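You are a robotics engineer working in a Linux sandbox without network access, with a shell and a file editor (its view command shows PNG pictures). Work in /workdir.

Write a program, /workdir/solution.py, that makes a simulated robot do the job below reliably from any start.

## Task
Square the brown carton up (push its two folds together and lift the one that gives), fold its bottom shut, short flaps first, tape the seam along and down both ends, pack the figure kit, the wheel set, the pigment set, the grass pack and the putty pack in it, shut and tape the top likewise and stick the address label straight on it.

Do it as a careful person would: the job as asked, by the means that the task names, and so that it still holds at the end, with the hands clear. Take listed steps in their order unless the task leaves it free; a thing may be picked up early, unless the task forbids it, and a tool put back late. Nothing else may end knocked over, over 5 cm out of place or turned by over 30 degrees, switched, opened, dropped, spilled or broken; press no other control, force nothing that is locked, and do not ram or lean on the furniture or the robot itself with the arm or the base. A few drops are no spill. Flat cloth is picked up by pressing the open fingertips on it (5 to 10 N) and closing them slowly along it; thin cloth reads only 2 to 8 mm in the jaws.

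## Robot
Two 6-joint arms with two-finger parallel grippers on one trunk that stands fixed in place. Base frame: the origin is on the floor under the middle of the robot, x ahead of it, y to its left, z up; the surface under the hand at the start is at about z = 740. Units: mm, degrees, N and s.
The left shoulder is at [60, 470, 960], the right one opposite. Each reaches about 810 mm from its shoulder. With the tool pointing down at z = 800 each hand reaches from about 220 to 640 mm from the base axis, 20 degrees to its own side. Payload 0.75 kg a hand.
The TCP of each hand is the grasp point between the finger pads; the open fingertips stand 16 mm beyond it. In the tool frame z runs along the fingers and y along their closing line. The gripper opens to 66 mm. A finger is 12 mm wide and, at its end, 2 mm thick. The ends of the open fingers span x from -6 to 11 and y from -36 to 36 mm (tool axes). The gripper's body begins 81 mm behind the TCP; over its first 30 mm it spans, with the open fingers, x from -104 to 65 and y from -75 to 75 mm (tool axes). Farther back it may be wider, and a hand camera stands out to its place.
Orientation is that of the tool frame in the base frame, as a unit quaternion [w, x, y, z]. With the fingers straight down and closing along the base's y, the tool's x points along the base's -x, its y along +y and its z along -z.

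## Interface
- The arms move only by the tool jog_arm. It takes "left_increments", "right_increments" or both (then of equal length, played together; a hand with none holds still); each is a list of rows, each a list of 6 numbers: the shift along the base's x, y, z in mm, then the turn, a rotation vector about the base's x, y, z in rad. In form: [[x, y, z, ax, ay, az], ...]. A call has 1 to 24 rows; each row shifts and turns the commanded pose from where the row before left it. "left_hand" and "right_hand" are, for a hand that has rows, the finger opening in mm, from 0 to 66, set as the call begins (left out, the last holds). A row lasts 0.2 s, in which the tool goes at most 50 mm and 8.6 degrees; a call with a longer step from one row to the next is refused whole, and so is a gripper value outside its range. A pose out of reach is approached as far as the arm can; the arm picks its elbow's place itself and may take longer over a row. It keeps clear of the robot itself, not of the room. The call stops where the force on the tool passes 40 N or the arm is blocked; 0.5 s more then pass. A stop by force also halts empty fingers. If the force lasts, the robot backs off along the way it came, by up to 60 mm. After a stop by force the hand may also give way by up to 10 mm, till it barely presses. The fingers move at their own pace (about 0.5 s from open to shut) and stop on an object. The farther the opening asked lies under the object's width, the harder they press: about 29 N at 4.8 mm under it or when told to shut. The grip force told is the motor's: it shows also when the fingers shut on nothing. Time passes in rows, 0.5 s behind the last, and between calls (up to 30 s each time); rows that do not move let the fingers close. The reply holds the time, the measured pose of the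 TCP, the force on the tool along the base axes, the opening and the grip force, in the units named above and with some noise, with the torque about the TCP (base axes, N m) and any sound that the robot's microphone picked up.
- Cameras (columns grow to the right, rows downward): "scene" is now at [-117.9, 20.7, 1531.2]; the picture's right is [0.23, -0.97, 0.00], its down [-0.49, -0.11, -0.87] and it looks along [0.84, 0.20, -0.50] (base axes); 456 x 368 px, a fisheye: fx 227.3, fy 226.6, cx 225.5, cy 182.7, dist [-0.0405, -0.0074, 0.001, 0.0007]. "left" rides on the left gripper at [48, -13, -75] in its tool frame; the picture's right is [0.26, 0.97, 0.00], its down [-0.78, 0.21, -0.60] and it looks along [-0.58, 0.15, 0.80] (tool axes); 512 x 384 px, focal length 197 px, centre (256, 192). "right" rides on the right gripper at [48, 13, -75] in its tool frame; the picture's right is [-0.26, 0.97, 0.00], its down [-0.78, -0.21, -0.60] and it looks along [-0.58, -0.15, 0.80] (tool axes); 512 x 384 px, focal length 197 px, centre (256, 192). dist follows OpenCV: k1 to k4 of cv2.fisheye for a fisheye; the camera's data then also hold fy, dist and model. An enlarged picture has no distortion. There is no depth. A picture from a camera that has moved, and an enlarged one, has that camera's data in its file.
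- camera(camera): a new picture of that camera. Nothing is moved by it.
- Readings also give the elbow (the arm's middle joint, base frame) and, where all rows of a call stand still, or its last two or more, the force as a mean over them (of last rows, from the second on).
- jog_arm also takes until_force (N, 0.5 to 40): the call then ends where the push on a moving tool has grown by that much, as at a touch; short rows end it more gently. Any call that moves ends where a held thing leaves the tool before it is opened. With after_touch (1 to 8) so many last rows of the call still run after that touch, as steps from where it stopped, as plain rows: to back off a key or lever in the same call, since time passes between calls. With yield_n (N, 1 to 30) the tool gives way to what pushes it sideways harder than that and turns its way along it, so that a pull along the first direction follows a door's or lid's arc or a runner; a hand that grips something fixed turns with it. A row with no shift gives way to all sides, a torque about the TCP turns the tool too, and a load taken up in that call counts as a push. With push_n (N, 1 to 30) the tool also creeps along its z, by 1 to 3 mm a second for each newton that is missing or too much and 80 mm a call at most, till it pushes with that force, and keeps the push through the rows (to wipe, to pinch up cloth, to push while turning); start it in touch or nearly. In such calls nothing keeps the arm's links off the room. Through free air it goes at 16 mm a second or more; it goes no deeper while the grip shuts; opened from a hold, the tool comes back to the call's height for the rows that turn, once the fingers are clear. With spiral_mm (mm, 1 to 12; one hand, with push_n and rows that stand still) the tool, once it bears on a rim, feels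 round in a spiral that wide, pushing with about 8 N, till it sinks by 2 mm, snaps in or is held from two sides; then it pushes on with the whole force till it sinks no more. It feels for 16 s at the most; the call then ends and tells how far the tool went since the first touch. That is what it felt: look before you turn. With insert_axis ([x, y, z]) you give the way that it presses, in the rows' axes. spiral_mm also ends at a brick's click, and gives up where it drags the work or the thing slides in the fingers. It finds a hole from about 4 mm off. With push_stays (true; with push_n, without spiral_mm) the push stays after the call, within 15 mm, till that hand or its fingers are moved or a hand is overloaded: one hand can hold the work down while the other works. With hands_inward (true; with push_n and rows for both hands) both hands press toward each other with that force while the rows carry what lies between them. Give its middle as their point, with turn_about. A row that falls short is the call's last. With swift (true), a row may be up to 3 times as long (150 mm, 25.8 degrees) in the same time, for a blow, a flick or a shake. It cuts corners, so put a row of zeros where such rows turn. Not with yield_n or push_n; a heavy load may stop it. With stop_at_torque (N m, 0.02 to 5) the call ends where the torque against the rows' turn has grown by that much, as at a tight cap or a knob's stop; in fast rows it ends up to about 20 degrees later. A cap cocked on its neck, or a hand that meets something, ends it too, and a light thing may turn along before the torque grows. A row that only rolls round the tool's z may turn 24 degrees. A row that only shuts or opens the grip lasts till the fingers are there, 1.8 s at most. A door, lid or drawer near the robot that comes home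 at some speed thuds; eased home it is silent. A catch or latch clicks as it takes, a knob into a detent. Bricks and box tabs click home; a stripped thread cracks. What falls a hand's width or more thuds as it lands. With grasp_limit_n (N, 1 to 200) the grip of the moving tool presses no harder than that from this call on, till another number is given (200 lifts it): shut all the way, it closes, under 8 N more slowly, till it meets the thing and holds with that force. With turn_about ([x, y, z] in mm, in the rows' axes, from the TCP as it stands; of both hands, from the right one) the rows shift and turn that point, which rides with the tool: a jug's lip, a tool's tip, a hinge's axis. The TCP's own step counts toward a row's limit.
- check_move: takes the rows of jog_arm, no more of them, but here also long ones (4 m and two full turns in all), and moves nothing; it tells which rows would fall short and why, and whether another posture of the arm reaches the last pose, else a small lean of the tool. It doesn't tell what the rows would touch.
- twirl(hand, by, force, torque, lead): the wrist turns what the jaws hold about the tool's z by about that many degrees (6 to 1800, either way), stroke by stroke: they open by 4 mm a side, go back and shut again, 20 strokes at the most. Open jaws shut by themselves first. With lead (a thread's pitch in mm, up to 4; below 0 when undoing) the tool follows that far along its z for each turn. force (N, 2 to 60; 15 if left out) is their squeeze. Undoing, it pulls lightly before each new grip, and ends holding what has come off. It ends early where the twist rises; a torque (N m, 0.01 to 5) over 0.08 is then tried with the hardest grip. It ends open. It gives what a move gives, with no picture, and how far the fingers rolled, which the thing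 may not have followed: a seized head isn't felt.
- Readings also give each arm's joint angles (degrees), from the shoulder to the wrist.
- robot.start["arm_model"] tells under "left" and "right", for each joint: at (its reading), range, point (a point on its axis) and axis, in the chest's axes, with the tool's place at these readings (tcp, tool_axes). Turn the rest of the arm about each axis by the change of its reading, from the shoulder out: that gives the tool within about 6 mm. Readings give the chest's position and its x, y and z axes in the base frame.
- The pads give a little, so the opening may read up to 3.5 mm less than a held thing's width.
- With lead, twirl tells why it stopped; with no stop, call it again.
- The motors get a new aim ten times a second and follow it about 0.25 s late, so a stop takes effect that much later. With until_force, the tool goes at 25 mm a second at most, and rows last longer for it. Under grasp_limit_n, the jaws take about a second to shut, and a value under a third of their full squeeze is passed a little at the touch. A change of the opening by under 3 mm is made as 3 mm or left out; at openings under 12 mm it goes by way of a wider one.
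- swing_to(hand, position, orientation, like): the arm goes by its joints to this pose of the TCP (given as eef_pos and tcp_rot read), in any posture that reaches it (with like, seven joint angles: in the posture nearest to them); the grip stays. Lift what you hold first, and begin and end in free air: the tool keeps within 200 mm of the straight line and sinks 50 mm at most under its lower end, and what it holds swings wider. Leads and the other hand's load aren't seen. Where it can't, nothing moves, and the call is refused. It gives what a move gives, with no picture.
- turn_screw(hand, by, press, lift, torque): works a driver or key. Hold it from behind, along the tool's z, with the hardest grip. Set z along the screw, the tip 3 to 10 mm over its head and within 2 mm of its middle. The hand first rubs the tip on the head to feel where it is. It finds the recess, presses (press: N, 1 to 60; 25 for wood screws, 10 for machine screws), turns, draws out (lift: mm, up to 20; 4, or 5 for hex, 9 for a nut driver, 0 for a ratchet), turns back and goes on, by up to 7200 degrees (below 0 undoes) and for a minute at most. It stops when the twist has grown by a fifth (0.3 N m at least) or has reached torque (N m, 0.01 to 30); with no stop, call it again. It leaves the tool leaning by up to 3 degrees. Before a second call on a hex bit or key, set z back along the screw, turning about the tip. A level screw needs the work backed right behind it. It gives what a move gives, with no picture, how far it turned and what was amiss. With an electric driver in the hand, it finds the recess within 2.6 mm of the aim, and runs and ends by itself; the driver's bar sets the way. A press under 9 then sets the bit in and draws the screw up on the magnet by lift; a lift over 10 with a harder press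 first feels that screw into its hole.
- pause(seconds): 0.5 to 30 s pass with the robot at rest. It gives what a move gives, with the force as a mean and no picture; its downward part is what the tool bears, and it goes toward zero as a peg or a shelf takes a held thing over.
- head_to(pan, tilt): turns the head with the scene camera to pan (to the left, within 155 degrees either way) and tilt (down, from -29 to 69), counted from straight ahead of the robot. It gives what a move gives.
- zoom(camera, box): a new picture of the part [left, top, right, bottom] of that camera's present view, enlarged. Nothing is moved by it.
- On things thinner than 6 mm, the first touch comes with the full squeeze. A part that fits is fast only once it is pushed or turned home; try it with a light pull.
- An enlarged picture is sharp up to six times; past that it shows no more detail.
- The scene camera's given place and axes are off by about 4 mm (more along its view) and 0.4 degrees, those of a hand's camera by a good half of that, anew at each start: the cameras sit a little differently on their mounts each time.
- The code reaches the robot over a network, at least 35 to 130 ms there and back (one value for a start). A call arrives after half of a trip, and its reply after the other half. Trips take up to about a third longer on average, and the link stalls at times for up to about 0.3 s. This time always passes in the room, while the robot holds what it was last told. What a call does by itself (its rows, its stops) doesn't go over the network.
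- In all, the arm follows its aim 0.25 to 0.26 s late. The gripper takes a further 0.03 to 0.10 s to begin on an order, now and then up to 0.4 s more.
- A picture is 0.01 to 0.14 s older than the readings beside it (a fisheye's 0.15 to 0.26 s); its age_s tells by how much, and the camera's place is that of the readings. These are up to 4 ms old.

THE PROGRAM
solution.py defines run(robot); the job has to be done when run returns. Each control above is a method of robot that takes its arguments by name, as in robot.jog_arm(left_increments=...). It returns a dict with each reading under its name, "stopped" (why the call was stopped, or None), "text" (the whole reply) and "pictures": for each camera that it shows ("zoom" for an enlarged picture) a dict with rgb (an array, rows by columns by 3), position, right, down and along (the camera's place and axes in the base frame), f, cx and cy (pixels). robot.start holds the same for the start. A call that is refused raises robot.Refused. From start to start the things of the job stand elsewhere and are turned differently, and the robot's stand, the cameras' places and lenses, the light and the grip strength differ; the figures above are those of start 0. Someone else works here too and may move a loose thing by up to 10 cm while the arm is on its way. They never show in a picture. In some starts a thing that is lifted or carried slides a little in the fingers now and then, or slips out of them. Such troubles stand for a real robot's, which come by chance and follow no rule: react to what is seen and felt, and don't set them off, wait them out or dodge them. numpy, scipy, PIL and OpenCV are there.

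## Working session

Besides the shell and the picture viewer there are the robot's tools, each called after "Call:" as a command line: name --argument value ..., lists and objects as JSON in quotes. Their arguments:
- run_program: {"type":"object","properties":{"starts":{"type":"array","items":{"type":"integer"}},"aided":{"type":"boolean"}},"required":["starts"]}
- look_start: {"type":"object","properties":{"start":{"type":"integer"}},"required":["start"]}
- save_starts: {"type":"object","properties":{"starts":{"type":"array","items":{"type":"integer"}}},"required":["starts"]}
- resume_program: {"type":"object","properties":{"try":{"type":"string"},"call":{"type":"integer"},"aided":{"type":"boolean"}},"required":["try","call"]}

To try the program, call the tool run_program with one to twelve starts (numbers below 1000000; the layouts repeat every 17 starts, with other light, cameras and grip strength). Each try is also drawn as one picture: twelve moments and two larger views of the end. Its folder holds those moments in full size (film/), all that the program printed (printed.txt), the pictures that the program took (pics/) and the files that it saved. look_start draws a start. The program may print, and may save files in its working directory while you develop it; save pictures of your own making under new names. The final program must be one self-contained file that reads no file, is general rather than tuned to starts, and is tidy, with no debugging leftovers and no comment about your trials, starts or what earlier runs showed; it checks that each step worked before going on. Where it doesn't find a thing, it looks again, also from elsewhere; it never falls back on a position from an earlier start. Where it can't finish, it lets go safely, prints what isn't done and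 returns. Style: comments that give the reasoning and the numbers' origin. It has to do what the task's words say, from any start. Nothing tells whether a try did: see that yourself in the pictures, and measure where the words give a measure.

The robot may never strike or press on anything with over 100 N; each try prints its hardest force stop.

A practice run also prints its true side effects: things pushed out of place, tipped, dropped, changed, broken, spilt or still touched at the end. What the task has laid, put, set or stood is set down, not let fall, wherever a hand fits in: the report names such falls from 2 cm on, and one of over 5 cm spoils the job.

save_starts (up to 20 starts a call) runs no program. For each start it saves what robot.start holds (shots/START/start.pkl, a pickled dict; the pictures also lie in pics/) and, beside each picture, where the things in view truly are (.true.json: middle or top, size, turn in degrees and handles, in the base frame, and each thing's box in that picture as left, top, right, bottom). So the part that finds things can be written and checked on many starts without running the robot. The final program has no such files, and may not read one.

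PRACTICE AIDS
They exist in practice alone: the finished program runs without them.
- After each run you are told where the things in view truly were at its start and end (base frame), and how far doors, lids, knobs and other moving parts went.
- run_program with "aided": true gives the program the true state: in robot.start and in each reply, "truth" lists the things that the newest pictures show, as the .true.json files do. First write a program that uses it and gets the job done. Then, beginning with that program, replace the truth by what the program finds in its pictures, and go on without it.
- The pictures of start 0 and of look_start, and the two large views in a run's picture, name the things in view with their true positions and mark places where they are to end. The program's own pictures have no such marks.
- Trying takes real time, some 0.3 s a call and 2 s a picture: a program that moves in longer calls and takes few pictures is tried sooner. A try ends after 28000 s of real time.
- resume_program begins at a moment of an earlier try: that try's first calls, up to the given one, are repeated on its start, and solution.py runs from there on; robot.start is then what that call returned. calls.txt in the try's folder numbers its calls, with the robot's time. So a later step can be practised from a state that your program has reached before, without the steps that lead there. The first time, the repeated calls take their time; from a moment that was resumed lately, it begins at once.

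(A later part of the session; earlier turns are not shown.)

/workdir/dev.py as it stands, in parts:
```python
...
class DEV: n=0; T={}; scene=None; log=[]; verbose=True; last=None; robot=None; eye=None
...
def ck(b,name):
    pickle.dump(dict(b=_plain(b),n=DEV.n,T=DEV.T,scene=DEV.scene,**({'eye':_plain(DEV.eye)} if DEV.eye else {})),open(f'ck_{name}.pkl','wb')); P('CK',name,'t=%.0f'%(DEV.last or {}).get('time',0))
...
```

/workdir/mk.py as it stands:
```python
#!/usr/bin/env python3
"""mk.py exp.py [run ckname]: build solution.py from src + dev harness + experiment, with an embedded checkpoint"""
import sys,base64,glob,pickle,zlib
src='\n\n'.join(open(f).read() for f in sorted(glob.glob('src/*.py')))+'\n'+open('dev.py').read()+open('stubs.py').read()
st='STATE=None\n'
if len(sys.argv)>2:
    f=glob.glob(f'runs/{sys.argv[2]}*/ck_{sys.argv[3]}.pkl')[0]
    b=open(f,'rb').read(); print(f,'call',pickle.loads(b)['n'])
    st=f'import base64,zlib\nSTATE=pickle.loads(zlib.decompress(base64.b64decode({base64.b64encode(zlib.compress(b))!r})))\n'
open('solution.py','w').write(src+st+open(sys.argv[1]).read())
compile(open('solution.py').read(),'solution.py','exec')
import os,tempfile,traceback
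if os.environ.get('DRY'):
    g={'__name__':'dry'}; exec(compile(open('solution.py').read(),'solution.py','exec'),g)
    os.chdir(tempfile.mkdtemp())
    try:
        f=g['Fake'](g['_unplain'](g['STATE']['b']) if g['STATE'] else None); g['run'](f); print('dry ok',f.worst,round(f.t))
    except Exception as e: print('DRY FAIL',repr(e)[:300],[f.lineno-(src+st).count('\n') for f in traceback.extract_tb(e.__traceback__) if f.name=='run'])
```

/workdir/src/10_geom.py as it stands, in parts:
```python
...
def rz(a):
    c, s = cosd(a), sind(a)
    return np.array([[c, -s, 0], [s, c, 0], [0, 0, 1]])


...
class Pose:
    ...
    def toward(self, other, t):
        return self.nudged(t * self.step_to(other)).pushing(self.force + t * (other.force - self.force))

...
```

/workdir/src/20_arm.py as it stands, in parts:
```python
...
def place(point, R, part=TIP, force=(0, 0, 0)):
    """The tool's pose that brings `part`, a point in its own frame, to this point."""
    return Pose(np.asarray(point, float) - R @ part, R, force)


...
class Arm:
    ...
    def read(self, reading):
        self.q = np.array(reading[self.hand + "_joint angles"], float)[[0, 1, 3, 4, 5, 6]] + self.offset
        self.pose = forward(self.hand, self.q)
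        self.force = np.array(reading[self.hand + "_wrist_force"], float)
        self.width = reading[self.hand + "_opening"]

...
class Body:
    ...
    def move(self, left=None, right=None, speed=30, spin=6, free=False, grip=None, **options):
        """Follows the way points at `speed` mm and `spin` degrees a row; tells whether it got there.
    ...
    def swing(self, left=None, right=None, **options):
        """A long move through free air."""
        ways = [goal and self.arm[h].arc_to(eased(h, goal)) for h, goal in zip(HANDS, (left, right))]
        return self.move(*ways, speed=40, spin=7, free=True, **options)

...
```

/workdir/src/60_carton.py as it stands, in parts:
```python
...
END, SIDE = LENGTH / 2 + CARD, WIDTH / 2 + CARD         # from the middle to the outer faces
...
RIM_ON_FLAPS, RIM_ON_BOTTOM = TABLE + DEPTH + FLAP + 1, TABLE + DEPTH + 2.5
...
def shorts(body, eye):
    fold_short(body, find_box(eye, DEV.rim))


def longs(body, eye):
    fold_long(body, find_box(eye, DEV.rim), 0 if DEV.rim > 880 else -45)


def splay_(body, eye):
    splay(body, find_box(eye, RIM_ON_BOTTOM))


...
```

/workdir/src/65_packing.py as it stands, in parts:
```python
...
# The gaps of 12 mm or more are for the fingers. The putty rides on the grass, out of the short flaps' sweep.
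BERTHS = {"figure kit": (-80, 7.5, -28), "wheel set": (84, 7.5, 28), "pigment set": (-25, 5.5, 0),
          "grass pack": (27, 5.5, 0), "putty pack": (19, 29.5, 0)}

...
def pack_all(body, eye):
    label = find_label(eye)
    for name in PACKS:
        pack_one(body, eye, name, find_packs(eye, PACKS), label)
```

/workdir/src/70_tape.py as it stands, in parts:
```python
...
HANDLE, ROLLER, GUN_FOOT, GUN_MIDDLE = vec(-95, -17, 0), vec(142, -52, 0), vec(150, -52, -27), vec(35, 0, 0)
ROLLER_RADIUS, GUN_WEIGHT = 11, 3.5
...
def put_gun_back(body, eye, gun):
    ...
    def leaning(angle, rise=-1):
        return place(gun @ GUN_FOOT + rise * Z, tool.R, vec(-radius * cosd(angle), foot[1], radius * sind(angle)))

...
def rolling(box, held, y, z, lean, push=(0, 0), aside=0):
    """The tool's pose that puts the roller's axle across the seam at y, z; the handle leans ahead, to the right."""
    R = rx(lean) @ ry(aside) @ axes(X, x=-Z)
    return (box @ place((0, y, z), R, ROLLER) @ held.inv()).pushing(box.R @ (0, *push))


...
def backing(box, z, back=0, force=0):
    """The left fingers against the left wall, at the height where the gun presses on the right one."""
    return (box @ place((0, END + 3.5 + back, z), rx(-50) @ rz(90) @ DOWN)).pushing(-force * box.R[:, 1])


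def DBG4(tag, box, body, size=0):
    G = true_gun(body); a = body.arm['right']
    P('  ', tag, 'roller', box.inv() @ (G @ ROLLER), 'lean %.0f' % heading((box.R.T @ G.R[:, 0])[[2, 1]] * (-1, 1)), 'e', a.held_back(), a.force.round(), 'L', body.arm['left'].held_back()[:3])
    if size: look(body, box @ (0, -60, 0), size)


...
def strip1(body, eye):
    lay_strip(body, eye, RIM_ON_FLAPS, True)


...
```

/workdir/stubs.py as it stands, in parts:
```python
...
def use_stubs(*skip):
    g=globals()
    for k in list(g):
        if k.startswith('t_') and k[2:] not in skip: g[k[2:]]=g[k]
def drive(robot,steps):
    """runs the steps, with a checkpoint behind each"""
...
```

View /workdir/v/a.png

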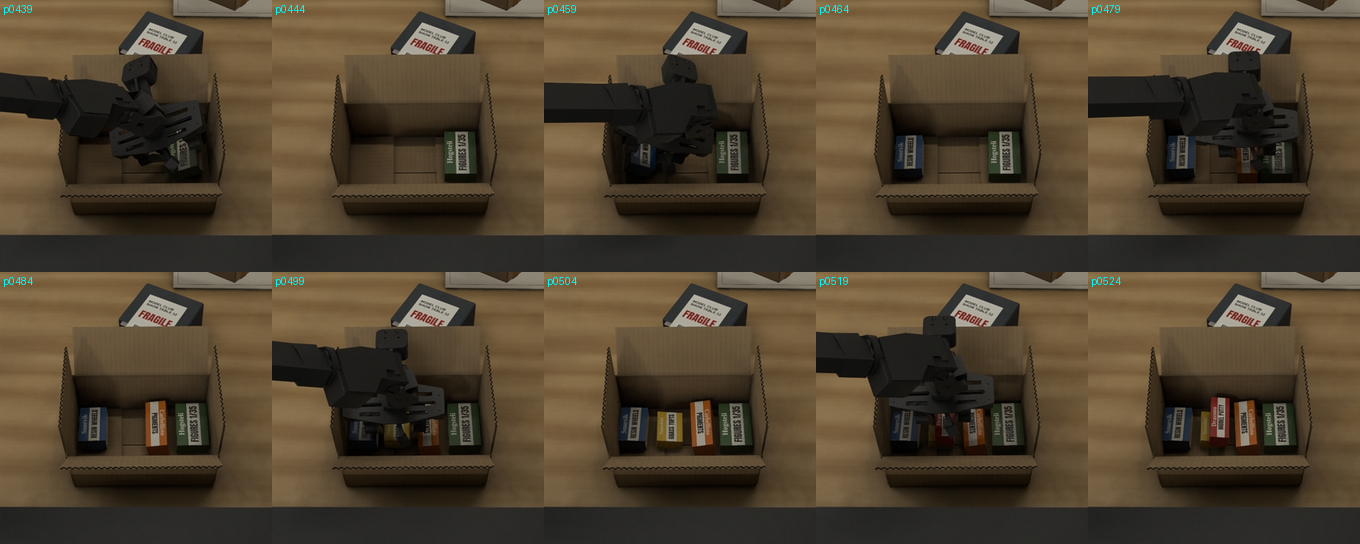

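```bash
cd /workdir
python3 - <<'E'
s=open('src/65_packing.py').read()
s=s.replace('(-80, 7.5, -28)','(-83, 7.5, -28)').replace('(-25, 5.5, 0)','(-23, 5.5, 0)').replace('(27, 5.5, 0)','(28, 5.5, 0)')
open('src/65_packing.py','w').write(s)
s=open('src/70_tape.py').read()
s=s.replace('RIM_ON_FLAPS','DEV.rim')
s=s.replace("return place(gun @ GUN_FOOT + rise * Z,","return place(gun @ (GUN_FOOT + 11 * X) + rise * Z,")
open('src/70_tape.py','w').write(s)
E
cat > e1.py <<'E'
def run(robot):
    DEV.verbose=False; DEV.rim=RIM_ON_BOTTOM
    use_stubs(); drive(robot,[strip1,wall_look,turn1,strip2,wall_look])
E
python3 mk.py e1.py 075 longs
```

```text
runs/075_start6/ck_longs.pkl call 548
```

Call:
resume_program --try "075_start6" --call 548 --aided true

```text
start 6: the program ran to its end; ended at 1460 s after 138 calls; force stops 0; side effects: none; picture: runs/076_start6/film.png
truly, at the start (base frame, mm): figure kit middle [265.0, 110.0, 753.0], turned -90.0 degrees; brown carton inside top [287.0, -96.0, 818.0], turned -66.0 degrees; wheel set middle [634.0, 166.0, 755.0], turned 7.0 degrees; pigment set middle [586.0, -171.0, 757.0], turned 34.0 degrees; grass pack middle [352.0, 132.0, 752.0], turned -102.0 degrees; putty pack middle [541.0, 185.0, 754.0], turned 39.0 degrees; address label middle [559.0, -47.0, 815.0], turned -91.0 degrees; brown carton left wall middle [309.0, -48.0, 748.0], turned to 2.0 degrees (shut 90.0, open 0.0); brown carton front bottom flap middle [247.0, -114.0, 742.0], turned to 0.0 degrees (shut 90.0, open 0.0); brown carton left bottom flap middle [236.0, -81.0, 748.0], turned to 0.0 degrees (shut 90.0, open 0.0); brown carton back wall middle [385.0, -216.0, 751.0], turned to 178.0 degrees (shut 90.0, open 0.0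); brown carton front top flap middle [399.0, -45.0, 742.0], turned to 0.0 degrees (shut 90.0, open 0.0); brown carton left top flap middle [381.0, -15.0, 748.0], turned to 0.0 degrees (shut 90.0, open 0.0); brown carton back bottom flap middle [309.0, -251.0, 751.0], turned to 0.0 degrees (shut 90.0, open 0.0); brown carton back top flap middle [461.0, -182.0, 751.0], turned to 0.0 degrees (shut 90.0, open 0.0); label feeder middle [585.0, -48.0, 777.0], turned -91.0 degrees
truly, at the end (base frame, mm): brown carton middle [415.0, 24.0, 787.0], turned -94.0 degrees; figure kit middle [321.0, 114.0, 760.0], turned 175.0 degrees; wheel set middle [311.0, -56.0, 762.0], turned 175.0 degrees; pigment set middle [319.0, 59.0, 763.0], turned -4.0 degrees; grass pack middle [316.0, 3.0, 758.0], turned 176.0 degrees; address label middle [551.0, 9.0, 815.0], turned -118.0 degrees; brown carton left wall middle [346.0, 141.0, 787.0], turned to 89.8 degrees (shut 90.0, open 0.0); red tape gun middle [405.0, -482.0, 769.0], turned -7.0 degrees; brown carton right wall middle [330.0, -82.0, 787.0], turned to 89.8 degrees (shut 90.0, open 0.0); brown carton right top flap middle [333.0, -44.0, 829.0], turned to 89.9 degrees (shut 90.0, open 0.0); brown carton back top flap middle [299.0, 32.0, 833.0], turned to 90.2 degrees (shut 90.0, open 0.0); brown carton left bottom flap middle [343.0, 103.0, 745.0], turned to 89.7 degrees (shut 90.0, open 0.0); brown carton front top flap middle [377.0, 27.0, 833.0], turned to 90.3 degrees (shut 90.0, open 0.0); brown carton back wall middle [261.0, 35.0, 787.0], turned to 90.2 degrees (shut 90.0, open 0.0); brown carton right bottom flap middle [333.0, -44.0, 745.0], turned to 89.7 degrees (shut 90.0, open 0.0); brown carton back bottom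 flap middle [299.0, 32.0, 742.0], turned to 90.0 degrees (shut 90.0, open 0.0)
truly, parts that move: brown carton left wall turns from 90 (shut) to 0 (open) degrees: 2 at the start, 2 to 89.8 on the way, 89.8 at the end; brown carton front bottom flap turns from 90 (shut) to 0 (open) degrees: 0 at the start, 0 to 90.2 on the way, 90 at the end; brown carton left bottom flap turns from 90 (shut) to 0 (open) degrees: 0 at the start, 0 to 89.9 on the way, 89.7 at the end; brown carton back wall turns from 90 (shut) to 0 (open) degrees: 178 at the start, 90.2 to 178 on the way, 90.2 at the end; brown carton front top flap turns from 90 (shut) to 0 (open) degrees: 0 at the start, -74.6 to 90.3 on the way, 90.3 at the end; brown carton left top flap turns from 90 (shut) to 0 (open) degrees: 0 at the start, 0 to 136.4 on the way, 89.9 at the end; brown carton back bottom flap turns from 90 (shut) to 0 (open) degrees: 0 at the start, 0 to 90.2 on the way, 90 at the end; brown carton back top flap turns from 90 (shut) to 0 (open) degrees: 0 at the start, -76.1 to 90.3 on the way, 90.2 at the end
```

```bash
cd /workdir && N=90 W=150 ./G 076 | grep -v ' gun [0-9]* roller' | grep -v ' T C'; ./M 076 4 340
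```

```text
== 076_start6
550 gun lies [405.0, -477.0, 769.0] -5.0 0
554 r grip 0 -> 21.6
558 T box C[255, 21, 787] yaw96 tilt90 bt=53 bw=90 ft=53 gun[368, -323, 989] 73 86 lt=87 lw=90 rB=90 rt=87 rw=90
560 CK gun t=0
563 held l [-0.5 89.7 5.2] [-0.5 -0.3 1.7] [-4. 3. 20.] r [-11.6 -395.4 244.9] [0.6 1.2 0.4] [-6. -0. -6.]
564 Q [255.0, 21.0, 787.0] 96.0 90 bB=90 bt=90 fB=90 ft=90 rB=90 rt=90
566 over roller [0.2 23.3 29.3] lean 39 e [-1.4 -0.5 -1.1 -0.1 -0. -0.7] [-13. -9. -8.] L [-0.5 -0.3 1.7]
569 >> heard: rip
570 down roller [3.8 18.9 11.5] lean 38 e [1.8 -1. -0.9 -0.1 -0.1 -0.3] [10. 4. 7.] L [-0.5 -0.3 1.7]
571 >> heard: rip, rip, rip, rip
573 end roller [0.8 -101.3 11.6] lean 39 e [1.8 -0.9 -5.9 -0.3 0.9 -0.2] [12. 6. 3.] L [-0.7 -0.2 0.9]
577 backed l [0.7 117.1 -29.9] [0.6 0.2 0.1] [-4. 4. 4.] r [-0.1 -229.9 218.4] [1.4 -2.1 -5.1] [8. 5. 2.]
578 Q [255.0, 21.0, 787.0] 96.0 90 bB=90 bt=90 fB=90 ft=90 rB=90 rt=90
581 round roller [3. -144.3 -14.7] lean 62 e [1.4 -0.9 -2. -0.7 1.3 -1. ] [-0. -0. -1.] L [1.1 -0.7 -0.1]
583 >> heard: rip, snap, rip
584 wall roller [-7.9 -126.5 -66.9] lean 60 e [-0.9 -1.6 -1.9 -1.1 1.9 -1. ] [-1. -7. 1.] L [-0.5 -1.3 -0.5]
585 >> heard: snap
586 cut roller [-0.2 -131.2 -60.9] lean 35 e [1.8 -0.1 -0.2 0.9 0.2 0.2] [2. -4. -7.] L [-3.9 -0.9 -4.3]
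599 r grip 50 -> 49.8
603 gun lies [404.0, -480.0, 769.0] -6.0 0
604 CK strip1 t=0
605 T box C[255, 21, 787] yaw96 tilt90 bt=90 bw=90 ft=90 gun[404, -480, 769] -6 0 lt=90 lw=90 rB=90 rt=90 rw=90
609 CK wall_look t=1317
611 T box C[255, 21, 787] yaw96 tilt90 bt=90 bw=90 ft=90 gun[404, -480, 769] -6 0 lt=90 lw=90 rB=90 rt=90 rw=90
615 slid l [57. 93.7 -27.5] [-2. 0.2 -0.5] [-6. 10. 0.] r [-61.2 -95.1 -28.1] [3.8 -4.4 -1.1] [-11. -15. -0.]
616 Q [335.0, -52.0, 788.0] 180.0 90 bt=90 ft=90 lB=90 lt=90 lw=90 rB=90 rt=90
621 T box C[335, -52, 787] yaw180 tilt90 bB=90 bt=90 bw=90 ft=90 gun[404, -480, 769] -6 0 lt=90 rB=90 rt=90 rw=90
625 slid l [-53.1 96.7 -28.5] [3.8 4.8 -1.5] [1. 3. -2.] r [57.2 -94.9 -29.3] [1. -3.1 -2.3] [-9. -13. -1.]
626 Q [413.0, 23.0, 788.0] -94.0 90 bt=90 ft=90 lB=90 lt=90 lw=90 rB=90 rt=90
629 CK turn1 t=1359
631 gun lies [404.0, -480.0, 769.0] -6.0 0
635 r grip 0 -> 21.6
639 T box C[414, 23, 787] yaw-94 tilt90 bt=90 bw=90 ft=90 gun[376, -322, 989] 58 82 lB=90 lt=90 lw=90 rt=90 rw=90
641 CK gun t=0
643 over roller [-15.1 20.5 23.9] lean 37 e [-2.4 1.3 0.6 -0.1 -0.2 -1. ] [-10. -8. -7.] L [-3.1 1.4 0.9]
646 >> heard: rip
647 down roller [-2. 23.8 11.2] lean 39 e [-0.2 0.8 -3.1 -0.1 0.2 0.1] [5. 4. 3.] L [-3.1 1.4 0.9]
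648 >> heard: rip, rip, rip, rip
650 end roller [1.1 -102.2 12. ] lean 40 e [1.8 -2.9 -4.7 -0.9 0.8 -0.7] [9. 6. 2.] L [-2.9 1.8 0.9]
654 backed l [0.7 117.3 -29.7] [0.7 0.3 0.2] [-4. 3. 4.] r [0.7 -233.6 220.9] [1.9 -3.8 -4.8] [7. 4. 2.]
655 Q [414.0, 23.0, 787.0] -94.0 90 bB=90 bt=90 fB=90 ft=90 lB=90 lt=90 lw=90
658 round roller [2.8 -140.7 -8.3] lean 64 e [1.6 -2. -1.3 -0.5 1.4 -1.2] [1. -1. 0.] L [2.1 -0.1 0.2]
660 >> heard: rip, snap, rip
661 wall roller [-8.4 -125.4 -65.8] lean 60 e [-1.6 -1.3 -1.9 -1. 2. -0.6] [2. -8. 1.] L [0.3 0.5 -1.6]
662 >> heard: snap
663 cut roller [0.1 -128.1 -59.4] lean 35 e [1.5 0.8 1.3 0.7 -0.5 0.5] [-1. -7. -9.] L [-2.7 1.1 -4.8]
676 r grip 50 -> 49.8
680 gun lies [405.0, -482.0, 769.0] -7.0 0
681 CK strip2 t=0
682 T box C[415, 24, 787] yaw-94 tilt90 bt=90 bw=90 ft=90 gun[405, -482, 769] -7 0 lB=90 lt=90 lw=90 rt=90 rw=90
686 CK wall_look t=1460
```

View /workdir/v/a.png

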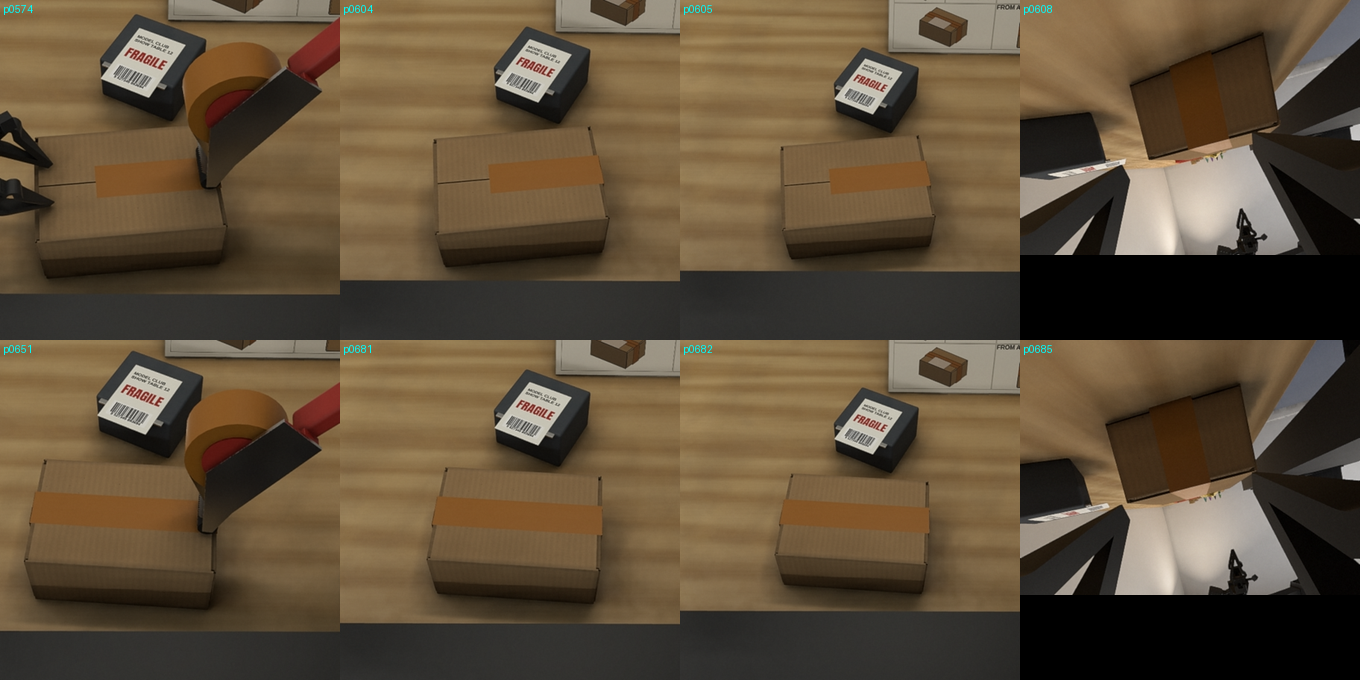

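View /workdir/runs/076_start6/film.png

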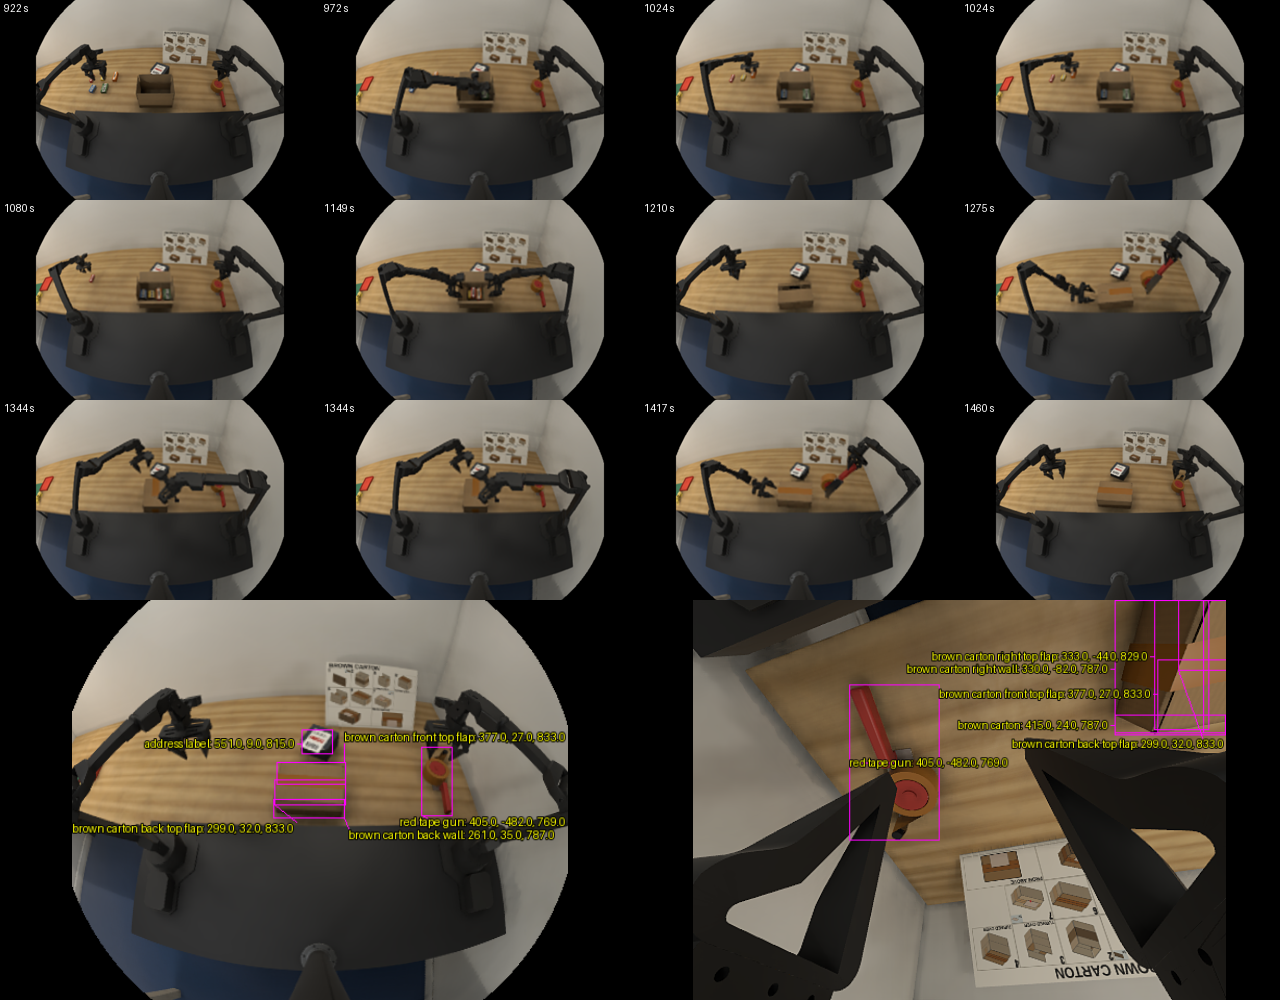

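```bash
cd /workdir && python3 - <<'E'
import cv2,numpy as np
o=[]
for f in ('076_start6/p0608','076_start6/p0685','074_start6/p0393'):
    im=cv2.imread(f'runs/{f}.png'); print(im.shape)
    c=im[20:260,110:400].astype(np.float32); c=np.clip((c-10)*3,0,255).astype(np.uint8)
    o.append(cv2.resize(c,None,fx=1.6,fy=1.6,interpolation=cv2.INTER_CUBIC))
cv2.imwrite('v/a.png',np.hstack(o))
E
```

```text
(384, 512, 3)
(384, 512, 3)
(384, 512, 3)
```

View /workdir/v/a.png

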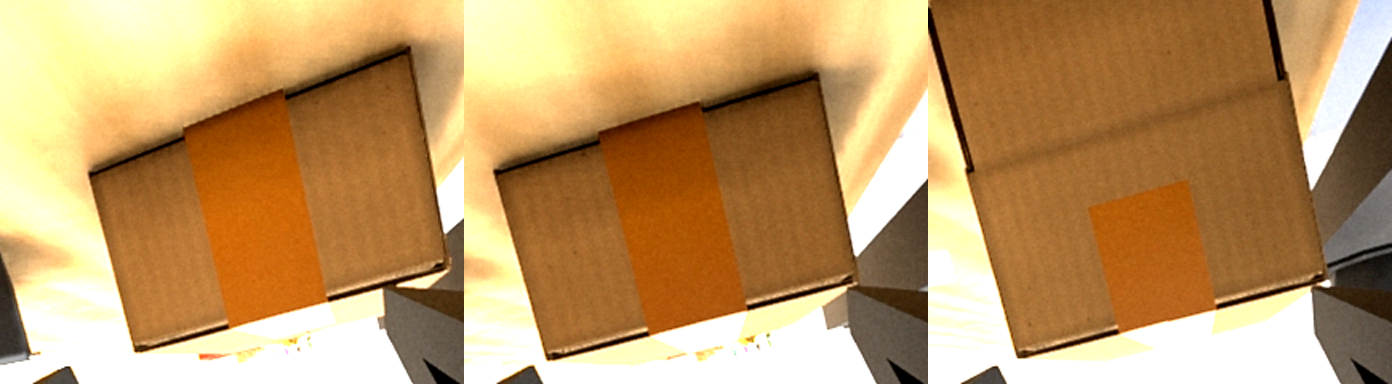

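```bash
cd /workdir && cat > e1.py <<'E'
def steps(body,eye):
    arm = body.arm["right"]; box = find_box(eye, DEV.rim); held = find_held_gun(body, eye)
    top = 1 + ROLLER_RADIUS
    body.move(right=[rolling(box, held, -190, 75, 25, aside=-10), rolling(box, held, -100, 75, 35, aside=-5),
                     rolling(box, held, 20, top + 20, 38)], speed=20, spin=4, free=True)
    held = find_held_gun(body, eye)
    body.move(right=[rolling(box, held, 20, top, 38, (0, -f)) for f in (3, 10)], speed=5)
    body.move(right=rolling(box, held, -105, top, 38, (-1, -10)), speed=5)
    body.swing(left=backing(box, 50, 45), grip={"left": 66})
    body.move(left=backing(box, -30, 12), free=True, grip={"left": 66})
    body.move(left=backing(box, -30), speed=4)
    wall = -END - ROLLER_RADIUS
    body.move(right=[rolling(box, held, -110, top + 9, 42), rolling(box, held, wall - 12, top + 6, 55),
                     rolling(box, held, wall - 14, 4, 64)], speed=6, spin=3, free=True)
    ck(body,'round')
    body.move(right=rolling(box, held, wall - 3, 2, 66), speed=4); DBG4('touch', box, body)
    twisted = held @ place(HANDLE, rz(-7.5), HANDLE)
    for z in range(-14,-70,-5):
        body.move(left=backing(box, min(z,-20), 0, 6), right=rolling(box, twisted, wall, z, 60, (6, 0)), speed=4, spin=2)
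        DBG4('wall', box, body)
def run(robot):
    DEV.verbose=False; DEV.rim=RIM_ON_BOTTOM
    use_stubs(); drive(robot,[steps])
E
python3 mk.py e1.py 076 gun
```

```text
runs/076_start6/ck_gun.pkl call 641
```

Call:
resume_program --try "076_start6" --call 641 --aided true

```text
start 6: the program ran to its end; ended at 1420 s after 41 calls; force stops 0; side effects: show carton left is still touched; tape gun is still touched; picture: runs/077_start6/film.png
truly, at the start (base frame, mm): figure kit middle [265.0, 110.0, 753.0], turned -90.0 degrees; brown carton inside top [287.0, -96.0, 818.0], turned -66.0 degrees; wheel set middle [634.0, 166.0, 755.0], turned 7.0 degrees; pigment set middle [586.0, -171.0, 757.0], turned 34.0 degrees; grass pack middle [352.0, 132.0, 752.0], turned -102.0 degrees; putty pack middle [541.0, 185.0, 754.0], turned 39.0 degrees; address label middle [559.0, -47.0, 815.0], turned -91.0 degrees; brown carton left wall middle [309.0, -48.0, 748.0], turned to 2.0 degrees (shut 90.0, open 0.0); brown carton front bottom flap middle [247.0, -114.0, 742.0], turned to 0.0 degrees (shut 90.0, open 0.0); brown carton left bottom flap middle [236.0, -81.0, 748.0], turned to 0.0 degrees (shut 90.0, open 0.0); brown carton back wall middle [385.0, -216.0, 751.0], turned to 178.0 degrees (shut 90.0, open 0.0); brown carton front top flap middle [399.0, -45.0, 742.0], turned to 0.0 degrees (shut 90.0, open 0.0); brown carton left top flap middle [381.0, -15.0, 748.0], turned to 0.0 degrees (shut 90.0, open 0.0); brown carton back bottom flap middle [309.0, -251.0, 751.0], turned to 0.0 degrees (shut 90.0, open 0.0); brown carton back top flap middle [461.0, -182.0, 751.0], turned to 0.0 degrees (shut 90.0, open 0.0); label feeder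 middle [585.0, -48.0, 777.0], turned -91.0 degrees
truly, at the end (base frame, mm): brown carton middle [414.0, 15.0, 787.0], turned -95.0 degrees; address label middle [551.0, 9.0, 815.0], turned -118.0 degrees; brown carton left top flap middle [343.0, 95.0, 829.0], turned to 89.9 degrees (shut 90.0, open 0.0); red tape gun middle [318.0, -178.0, 922.0], turned 88.0 degrees; brown carton back top flap middle [299.0, 24.0, 833.0], turned to 90.2 degrees (shut 90.0, open 0.0); brown carton back wall middle [261.0, 27.0, 787.0], turned to 90.2 degrees (shut 90.0, open 0.0); brown carton front top flap middle [376.0, 18.0, 833.0], turned to 90.2 degrees (shut 90.0, open 0.0); brown carton right wall middle [328.0, -90.0, 787.0], turned to 89.8 degrees (shut 90.0, open 0.0); label feeder middle [574.0, -3.0, 777.0], turned -118.0 degrees
truly, parts that move: brown carton left wall turns from 90 (shut) to 0 (open) degrees: 2 at the start, 2 to 89.8 on the way, 89.8 at the end; brown carton front bottom flap turns from 90 (shut) to 0 (open) degrees: 0 at the start, 0 to 0 on the way, 0 at the end; brown carton left bottom flap turns from 90 (shut) to 0 (open) degrees: 0 at the start, 0 to 0 on the way, 0 at the end; brown carton back wall turns from 90 (shut) to 0 (open) degrees: 178 at the start, 90.2 to 178 on the way, 90.2 at the end; brown carton front top flap turns from 90 (shut) to 0 (open) degrees: 0 at the start, 0 to 90.3 on the way, 90.2 at the end; brown carton left top flap turns from 90 (shut) to 0 (open) degrees: 0 at the start, 0 to 90 on the way, 89.9 at the end; brown carton back bottom flap turns from 90 (shut) to 0 (open) degrees: 0 at the start, 0 to 90 on the way, 90 at the end; brown carton back top flap turns from 90 (shut) to 0 (open) degrees: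 0 at the start, 0 to 90.3 on the way, 90.2 at the end
```

```bash
cd /workdir && N=90 W=120 ./G 077 | grep -v ' gun [0-9]* roller' | grep -v ' T C'
```

```text
== 077_start6
642 T box C[414, 23, 787] yaw-94 tilt90 bB=90 bt=90 bw=90 ft=90 gun[376, -322, 989] 58 82 lt=90 lw=90 rt=90 rw=90
649 >> heard: rip
650 >> heard: rip, rip, rip, rip
656 CK round t=1405
658 touch roller [-2.8 -128.5 0.2] lean 66 e [-1.2 -0.1 -1.5 -0.2 0.9 -0.3] [1. -2. -0.] L [2.7 -0.1 0.3]
660 wall roller [-4.8 -97.9 16.2] lean 69 e [-2. 6.8 0.9 1.1 -0.1 0.8] [-8. -1. -1.] L [-3.3 -7. -0.7]
662 wall roller [-4. -97. 14.2] lean 69 e [-1.4 7.1 2. 1.3 -0.6 0.7] [1. -1. 0.] L [-4.1 -6.8 -0.9]
664 wall roller [-5.5 -96.1 11.4] lean 70 e [-3.4 7.1 2.1 1.9 -1. 1. ] [-1. -2. 2.] L [-4.6 -7.4 1.5]
666 wall roller [-4.4 -94.1 10.6] lean 70 e [-2.8 7.7 3.2 2.9 -1.9 1.2] [-0. -1. 2.] L [-2. -7.5 1.8]
667 >> heard: rip
668 wall roller [-5.6 -91. 11.2] lean 72 e [-2.9 8. 3.9 3.5 -2.3 1.3] [2. -2. 4.] L [-1.4 -7.7 2.4]
670 wall roller [-5.2 -89. 11.7] lean 73 e [-2.7 8.1 5.1 3.8 -2.5 1.4] [-1. -2. 5.] L [-2.4 -8. 2.7]
672 wall roller [-5.1 -86. 12.4] lean 74 e [-2. 8.5 5.7 4.2 -2.8 1.5] [-0. -0. 5.] L [-2.8 -7.6 2.7]
674 wall roller [-3.6 -85.1 10.6] lean 75 e [-1.8 8.7 6.3 4.3 -3.2 1.4] [1. -1. 4.] L [-3.9 -7.7 1.2]
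676 wall roller [-3.8 -82.2 10.3] lean 76 e [-1.2 8.7 6. 4.2 -3.2 1.3] [1. -0. 6.] L [-4.7 -7.3 0.8]
678 wall roller [-5.2 -80.4 11. ] lean 77 e [-1.1 8.9 6.8 4.3 -3.3 1.3] [2. -0. 7.] L [-4.1 -7.6 1.1]
679 >> heard: rip
680 wall roller [-5.3 -77.9 12. ] lean 79 e [-0.4 8.6 6.4 4.4 -3.3 1.2] [-0. -1. 7.] L [-4.3 -7.4 -0.1]
682 wall roller [-7.1 -77.1 11.4] lean 79 e [-0.6 8.6 7.6 4.9 -3.9 1.4] [2. -1. 7.] L [-3.6 -7.7 0.2]
682 CK steps t=0
```

```bash
cd /workdir && cat > e1.py <<'E'
def steps(body,eye):
    arm = body.arm["right"]; box = find_box(eye, DEV.rim); held = find_held_gun(body, eye)
    wall = -END - ROLLER_RADIUS
    body.move(right=[rolling(box, held, wall - 14, -10, 64),rolling(box, held, wall - 3, -10, 66)], speed=4); DBG4('touch', box, body)
    twisted = held @ place(HANDLE, rz(-7.5), HANDLE)
    a=body.arm['right'].goal; b=rolling(box, twisted, wall, -28, 60, (6, 0))
    for t in (.25,.5,.75):
        body.move(left=backing(box, -28, 0, 6*t), right=a.toward(b,t), speed=4, spin=2); DBG4('wall', box, body)
    for z in range(-28,-70,-4):
        body.move(left=backing(box, min(z,-20), 0, 6), right=rolling(box, twisted, wall, z, 60, (6, 0)), speed=4, spin=2)
        DBG4('wall', box, body)
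def run(robot):
    DEV.verbose=False; DEV.rim=RIM_ON_BOTTOM
    use_stubs(); drive(robot,[steps])
E
python3 mk.py e1.py 077 round
```

```text
runs/077_start6/ck_round.pkl call 656
```

Call:
resume_program --try "077_start6" --call 656 --aided true

```text
start 6: the program ran to its end; ended at 1422 s after 34 calls; force stops 0; side effects: show carton left is still touched; tape gun is still touched; picture: runs/078_start6/film.png
truly, at the start (base frame, mm): figure kit middle [265.0, 110.0, 753.0], turned -90.0 degrees; brown carton inside top [287.0, -96.0, 818.0], turned -66.0 degrees; wheel set middle [634.0, 166.0, 755.0], turned 7.0 degrees; pigment set middle [586.0, -171.0, 757.0], turned 34.0 degrees; grass pack middle [352.0, 132.0, 752.0], turned -102.0 degrees; putty pack middle [541.0, 185.0, 754.0], turned 39.0 degrees; address label middle [559.0, -47.0, 815.0], turned -91.0 degrees; brown carton left wall middle [309.0, -48.0, 748.0], turned to 2.0 degrees (shut 90.0, open 0.0); brown carton front bottom flap middle [247.0, -114.0, 742.0], turned to 0.0 degrees (shut 90.0, open 0.0); brown carton left bottom flap middle [236.0, -81.0, 748.0], turned to 0.0 degrees (shut 90.0, open 0.0); brown carton back wall middle [385.0, -216.0, 751.0], turned to 178.0 degrees (shut 90.0, open 0.0); brown carton front top flap middle [399.0, -45.0, 742.0], turned to 0.0 degrees (shut 90.0, open 0.0); brown carton left top flap middle [381.0, -15.0, 748.0], turned to 0.0 degrees (shut 90.0, open 0.0); brown carton back bottom flap middle [309.0, -251.0, 751.0], turned to 0.0 degrees (shut 90.0, open 0.0); brown carton back top flap middle [461.0, -182.0, 751.0], turned to 0.0 degrees (shut 90.0, open 0.0); label feeder middle [585.0, -48.0, 777.0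], turned -91.0 degrees
truly, at the end (base frame, mm): brown carton middle [414.0, 23.0, 787.0], turned -94.0 degrees; address label middle [551.0, 9.0, 815.0], turned -118.0 degrees; brown carton left wall middle [345.0, 140.0, 787.0], turned to 89.8 degrees (shut 90.0, open 0.0); brown carton left top flap middle [343.0, 102.0, 829.0], turned to 89.9 degrees (shut 90.0, open 0.0); red tape gun middle [319.0, -193.0, 879.0], turned 88.0 degrees; brown carton back top flap middle [299.0, 31.0, 833.0], turned to 90.2 degrees (shut 90.0, open 0.0); brown carton front top flap middle [376.0, 26.0, 833.0], turned to 90.2 degrees (shut 90.0, open 0.0); brown carton back wall middle [261.0, 34.0, 787.0], turned to 90.2 degrees (shut 90.0, open 0.0); brown carton right wall middle [329.0, -83.0, 787.0], turned to 89.8 degrees (shut 90.0, open 0.0); label feeder middle [574.0, -3.0, 777.0], turned -118.0 degrees
truly, parts that move: brown carton left wall turns from 90 (shut) to 0 (open) degrees: 2 at the start, 2 to 89.8 on the way, 89.8 at the end; brown carton front bottom flap turns from 90 (shut) to 0 (open) degrees: 0 at the start, 0 to 0 on the way, 0 at the end; brown carton left bottom flap turns from 90 (shut) to 0 (open) degrees: 0 at the start, 0 to 0 on the way, 0 at the end; brown carton back wall turns from 90 (shut) to 0 (open) degrees: 178 at the start, 90.2 to 178 on the way, 90.2 at the end; brown carton front top flap turns from 90 (shut) to 0 (open) degrees: 0 at the start, 0 to 90.3 on the way, 90.2 at the end; brown carton left top flap turns from 90 (shut) to 0 (open) degrees: 0 at the start, 0 to 90 on the way, 89.9 at the end; brown carton back bottom flap turns from 90 (shut) to 0 (open) degrees: 0 at the start, 0 to 0 on the way, 0 at the end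; brown carton back top flap turns from 90 (shut) to 0 (open) degrees: 0 at the start, 0 to 90.2 on the way, 90.2 at the end
```

```bash
cd /workdir && N=90 W=120 ./G 078 | grep -v ' gun [0-9]* roller' | grep -v ' T C'
```

```text
== 078_start6
658 T box C[414, 23, 787] yaw-94 tilt90 bt=90 bw=90 ft=90 gun[323, -217, 943] 86 92 lt=90 lw=90 rt=90 rw=90
662 touch roller [-0.5 -130.4 -12.9] lean 65 e [-0.9 -1. -1.9 -0.2 1. -0.4] [1. -1. 0.] L [2.7 -0.1 0.3]
664 wall roller [-1.6 -125.5 -12.9] lean 65 e [-1.7 -1. -1.9 -0.3 0.9 -0.2] [-3. -3. -1.] L [0.8 -1.6 -1.2]
666 wall roller [-6.7 -126.5 -20.5] lean 63 e [-2. -0.3 -0.9 -0.1 0.9 -0.2] [-6. -4. -1.] L [2.3 -1.3 -0.5]
667 >> heard: rip
668 wall roller [-11. -127.4 -26.8] lean 61 e [-0.9 -1. -1.5 -0.5 1.1 -0.4] [-9. -6. -1.] L [2.5 -1.5 0.2]
670 wall roller [-5.8 -126.4 -31.7] lean 60 e [-1. -2.2 -2.5 -0.9 1.6 -0.4] [-8. -8. -1.] L [3.3 -1.6 0.3]
672 wall roller [-5.9 -126.8 -35.1] lean 60 e [-0.9 -1.5 -1.1 -1.1 1.6 -0.6] [0. -7. 3.] L [3. -1.6 0.8]
674 wall roller [-7.1 -126.9 -39.1] lean 60 e [-1.9 -1.4 -0.8 -1.1 1.8 -0.6] [-0. -7. 1.] L [2.6 -1.5 0.8]
675 >> heard: rip
676 wall roller [-7.4 -126.9 -43.1] lean 60 e [-1.9 -1.3 -0.6 -1.1 2. -0.7] [-1. -8. 1.] L [2.2 -1.3 0.1]
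678 wall roller [-7.4 -126.6 -47.7] lean 59 e [-1.6 -1.4 -0.4 -1. 2. -0.6] [-0. -7. 1.] L [1.2 -0.8 -0.4]
679 >> heard: snap, rip
680 wall roller [-6.8 -125.4 -50.7] lean 60 e [-1.4 -1.2 -0.9 -1.1 2.2 -0.7] [-1. -7. 1.] L [1.2 -0.9 0.3]
682 wall roller [-7.5 -125.5 -53.7] lean 60 e [-1.7 -1.3 -0.5 -0.9 2. -0.6] [1. -6. 1.] L [1.1 -0.8 -0.2]
683 >> heard: rip
684 wall roller [-7.5 -125.5 -58.7] lean 60 e [-1.7 -1. -1.5 -1. 2.1 -0.4] [-0. -6. 2.] L [0.7 -0.6 0.3]
686 wall roller [-7.3 -125.5 -62.7] lean 60 e [-1.9 -0.8 -1. -1. 1.9 -0.5] [0. -8. 0.] L [0.1 -1. -0.1]
688 wall roller [-7.5 -125.5 -66.7] lean 60 e [-2.2 -1. -1.5 -0.9 2.1 -0.4] [-1. -8. 1.] L [0.2 -1.1 0. ]
690 wall roller [-7.5 -125.5 -70.7] lean 60 e [-1.8 -0.9 -1.4 -0.9 2. -0.4] [1. -7. 1.] L [0.3 -1. -0.3]
690 CK steps t=0
```

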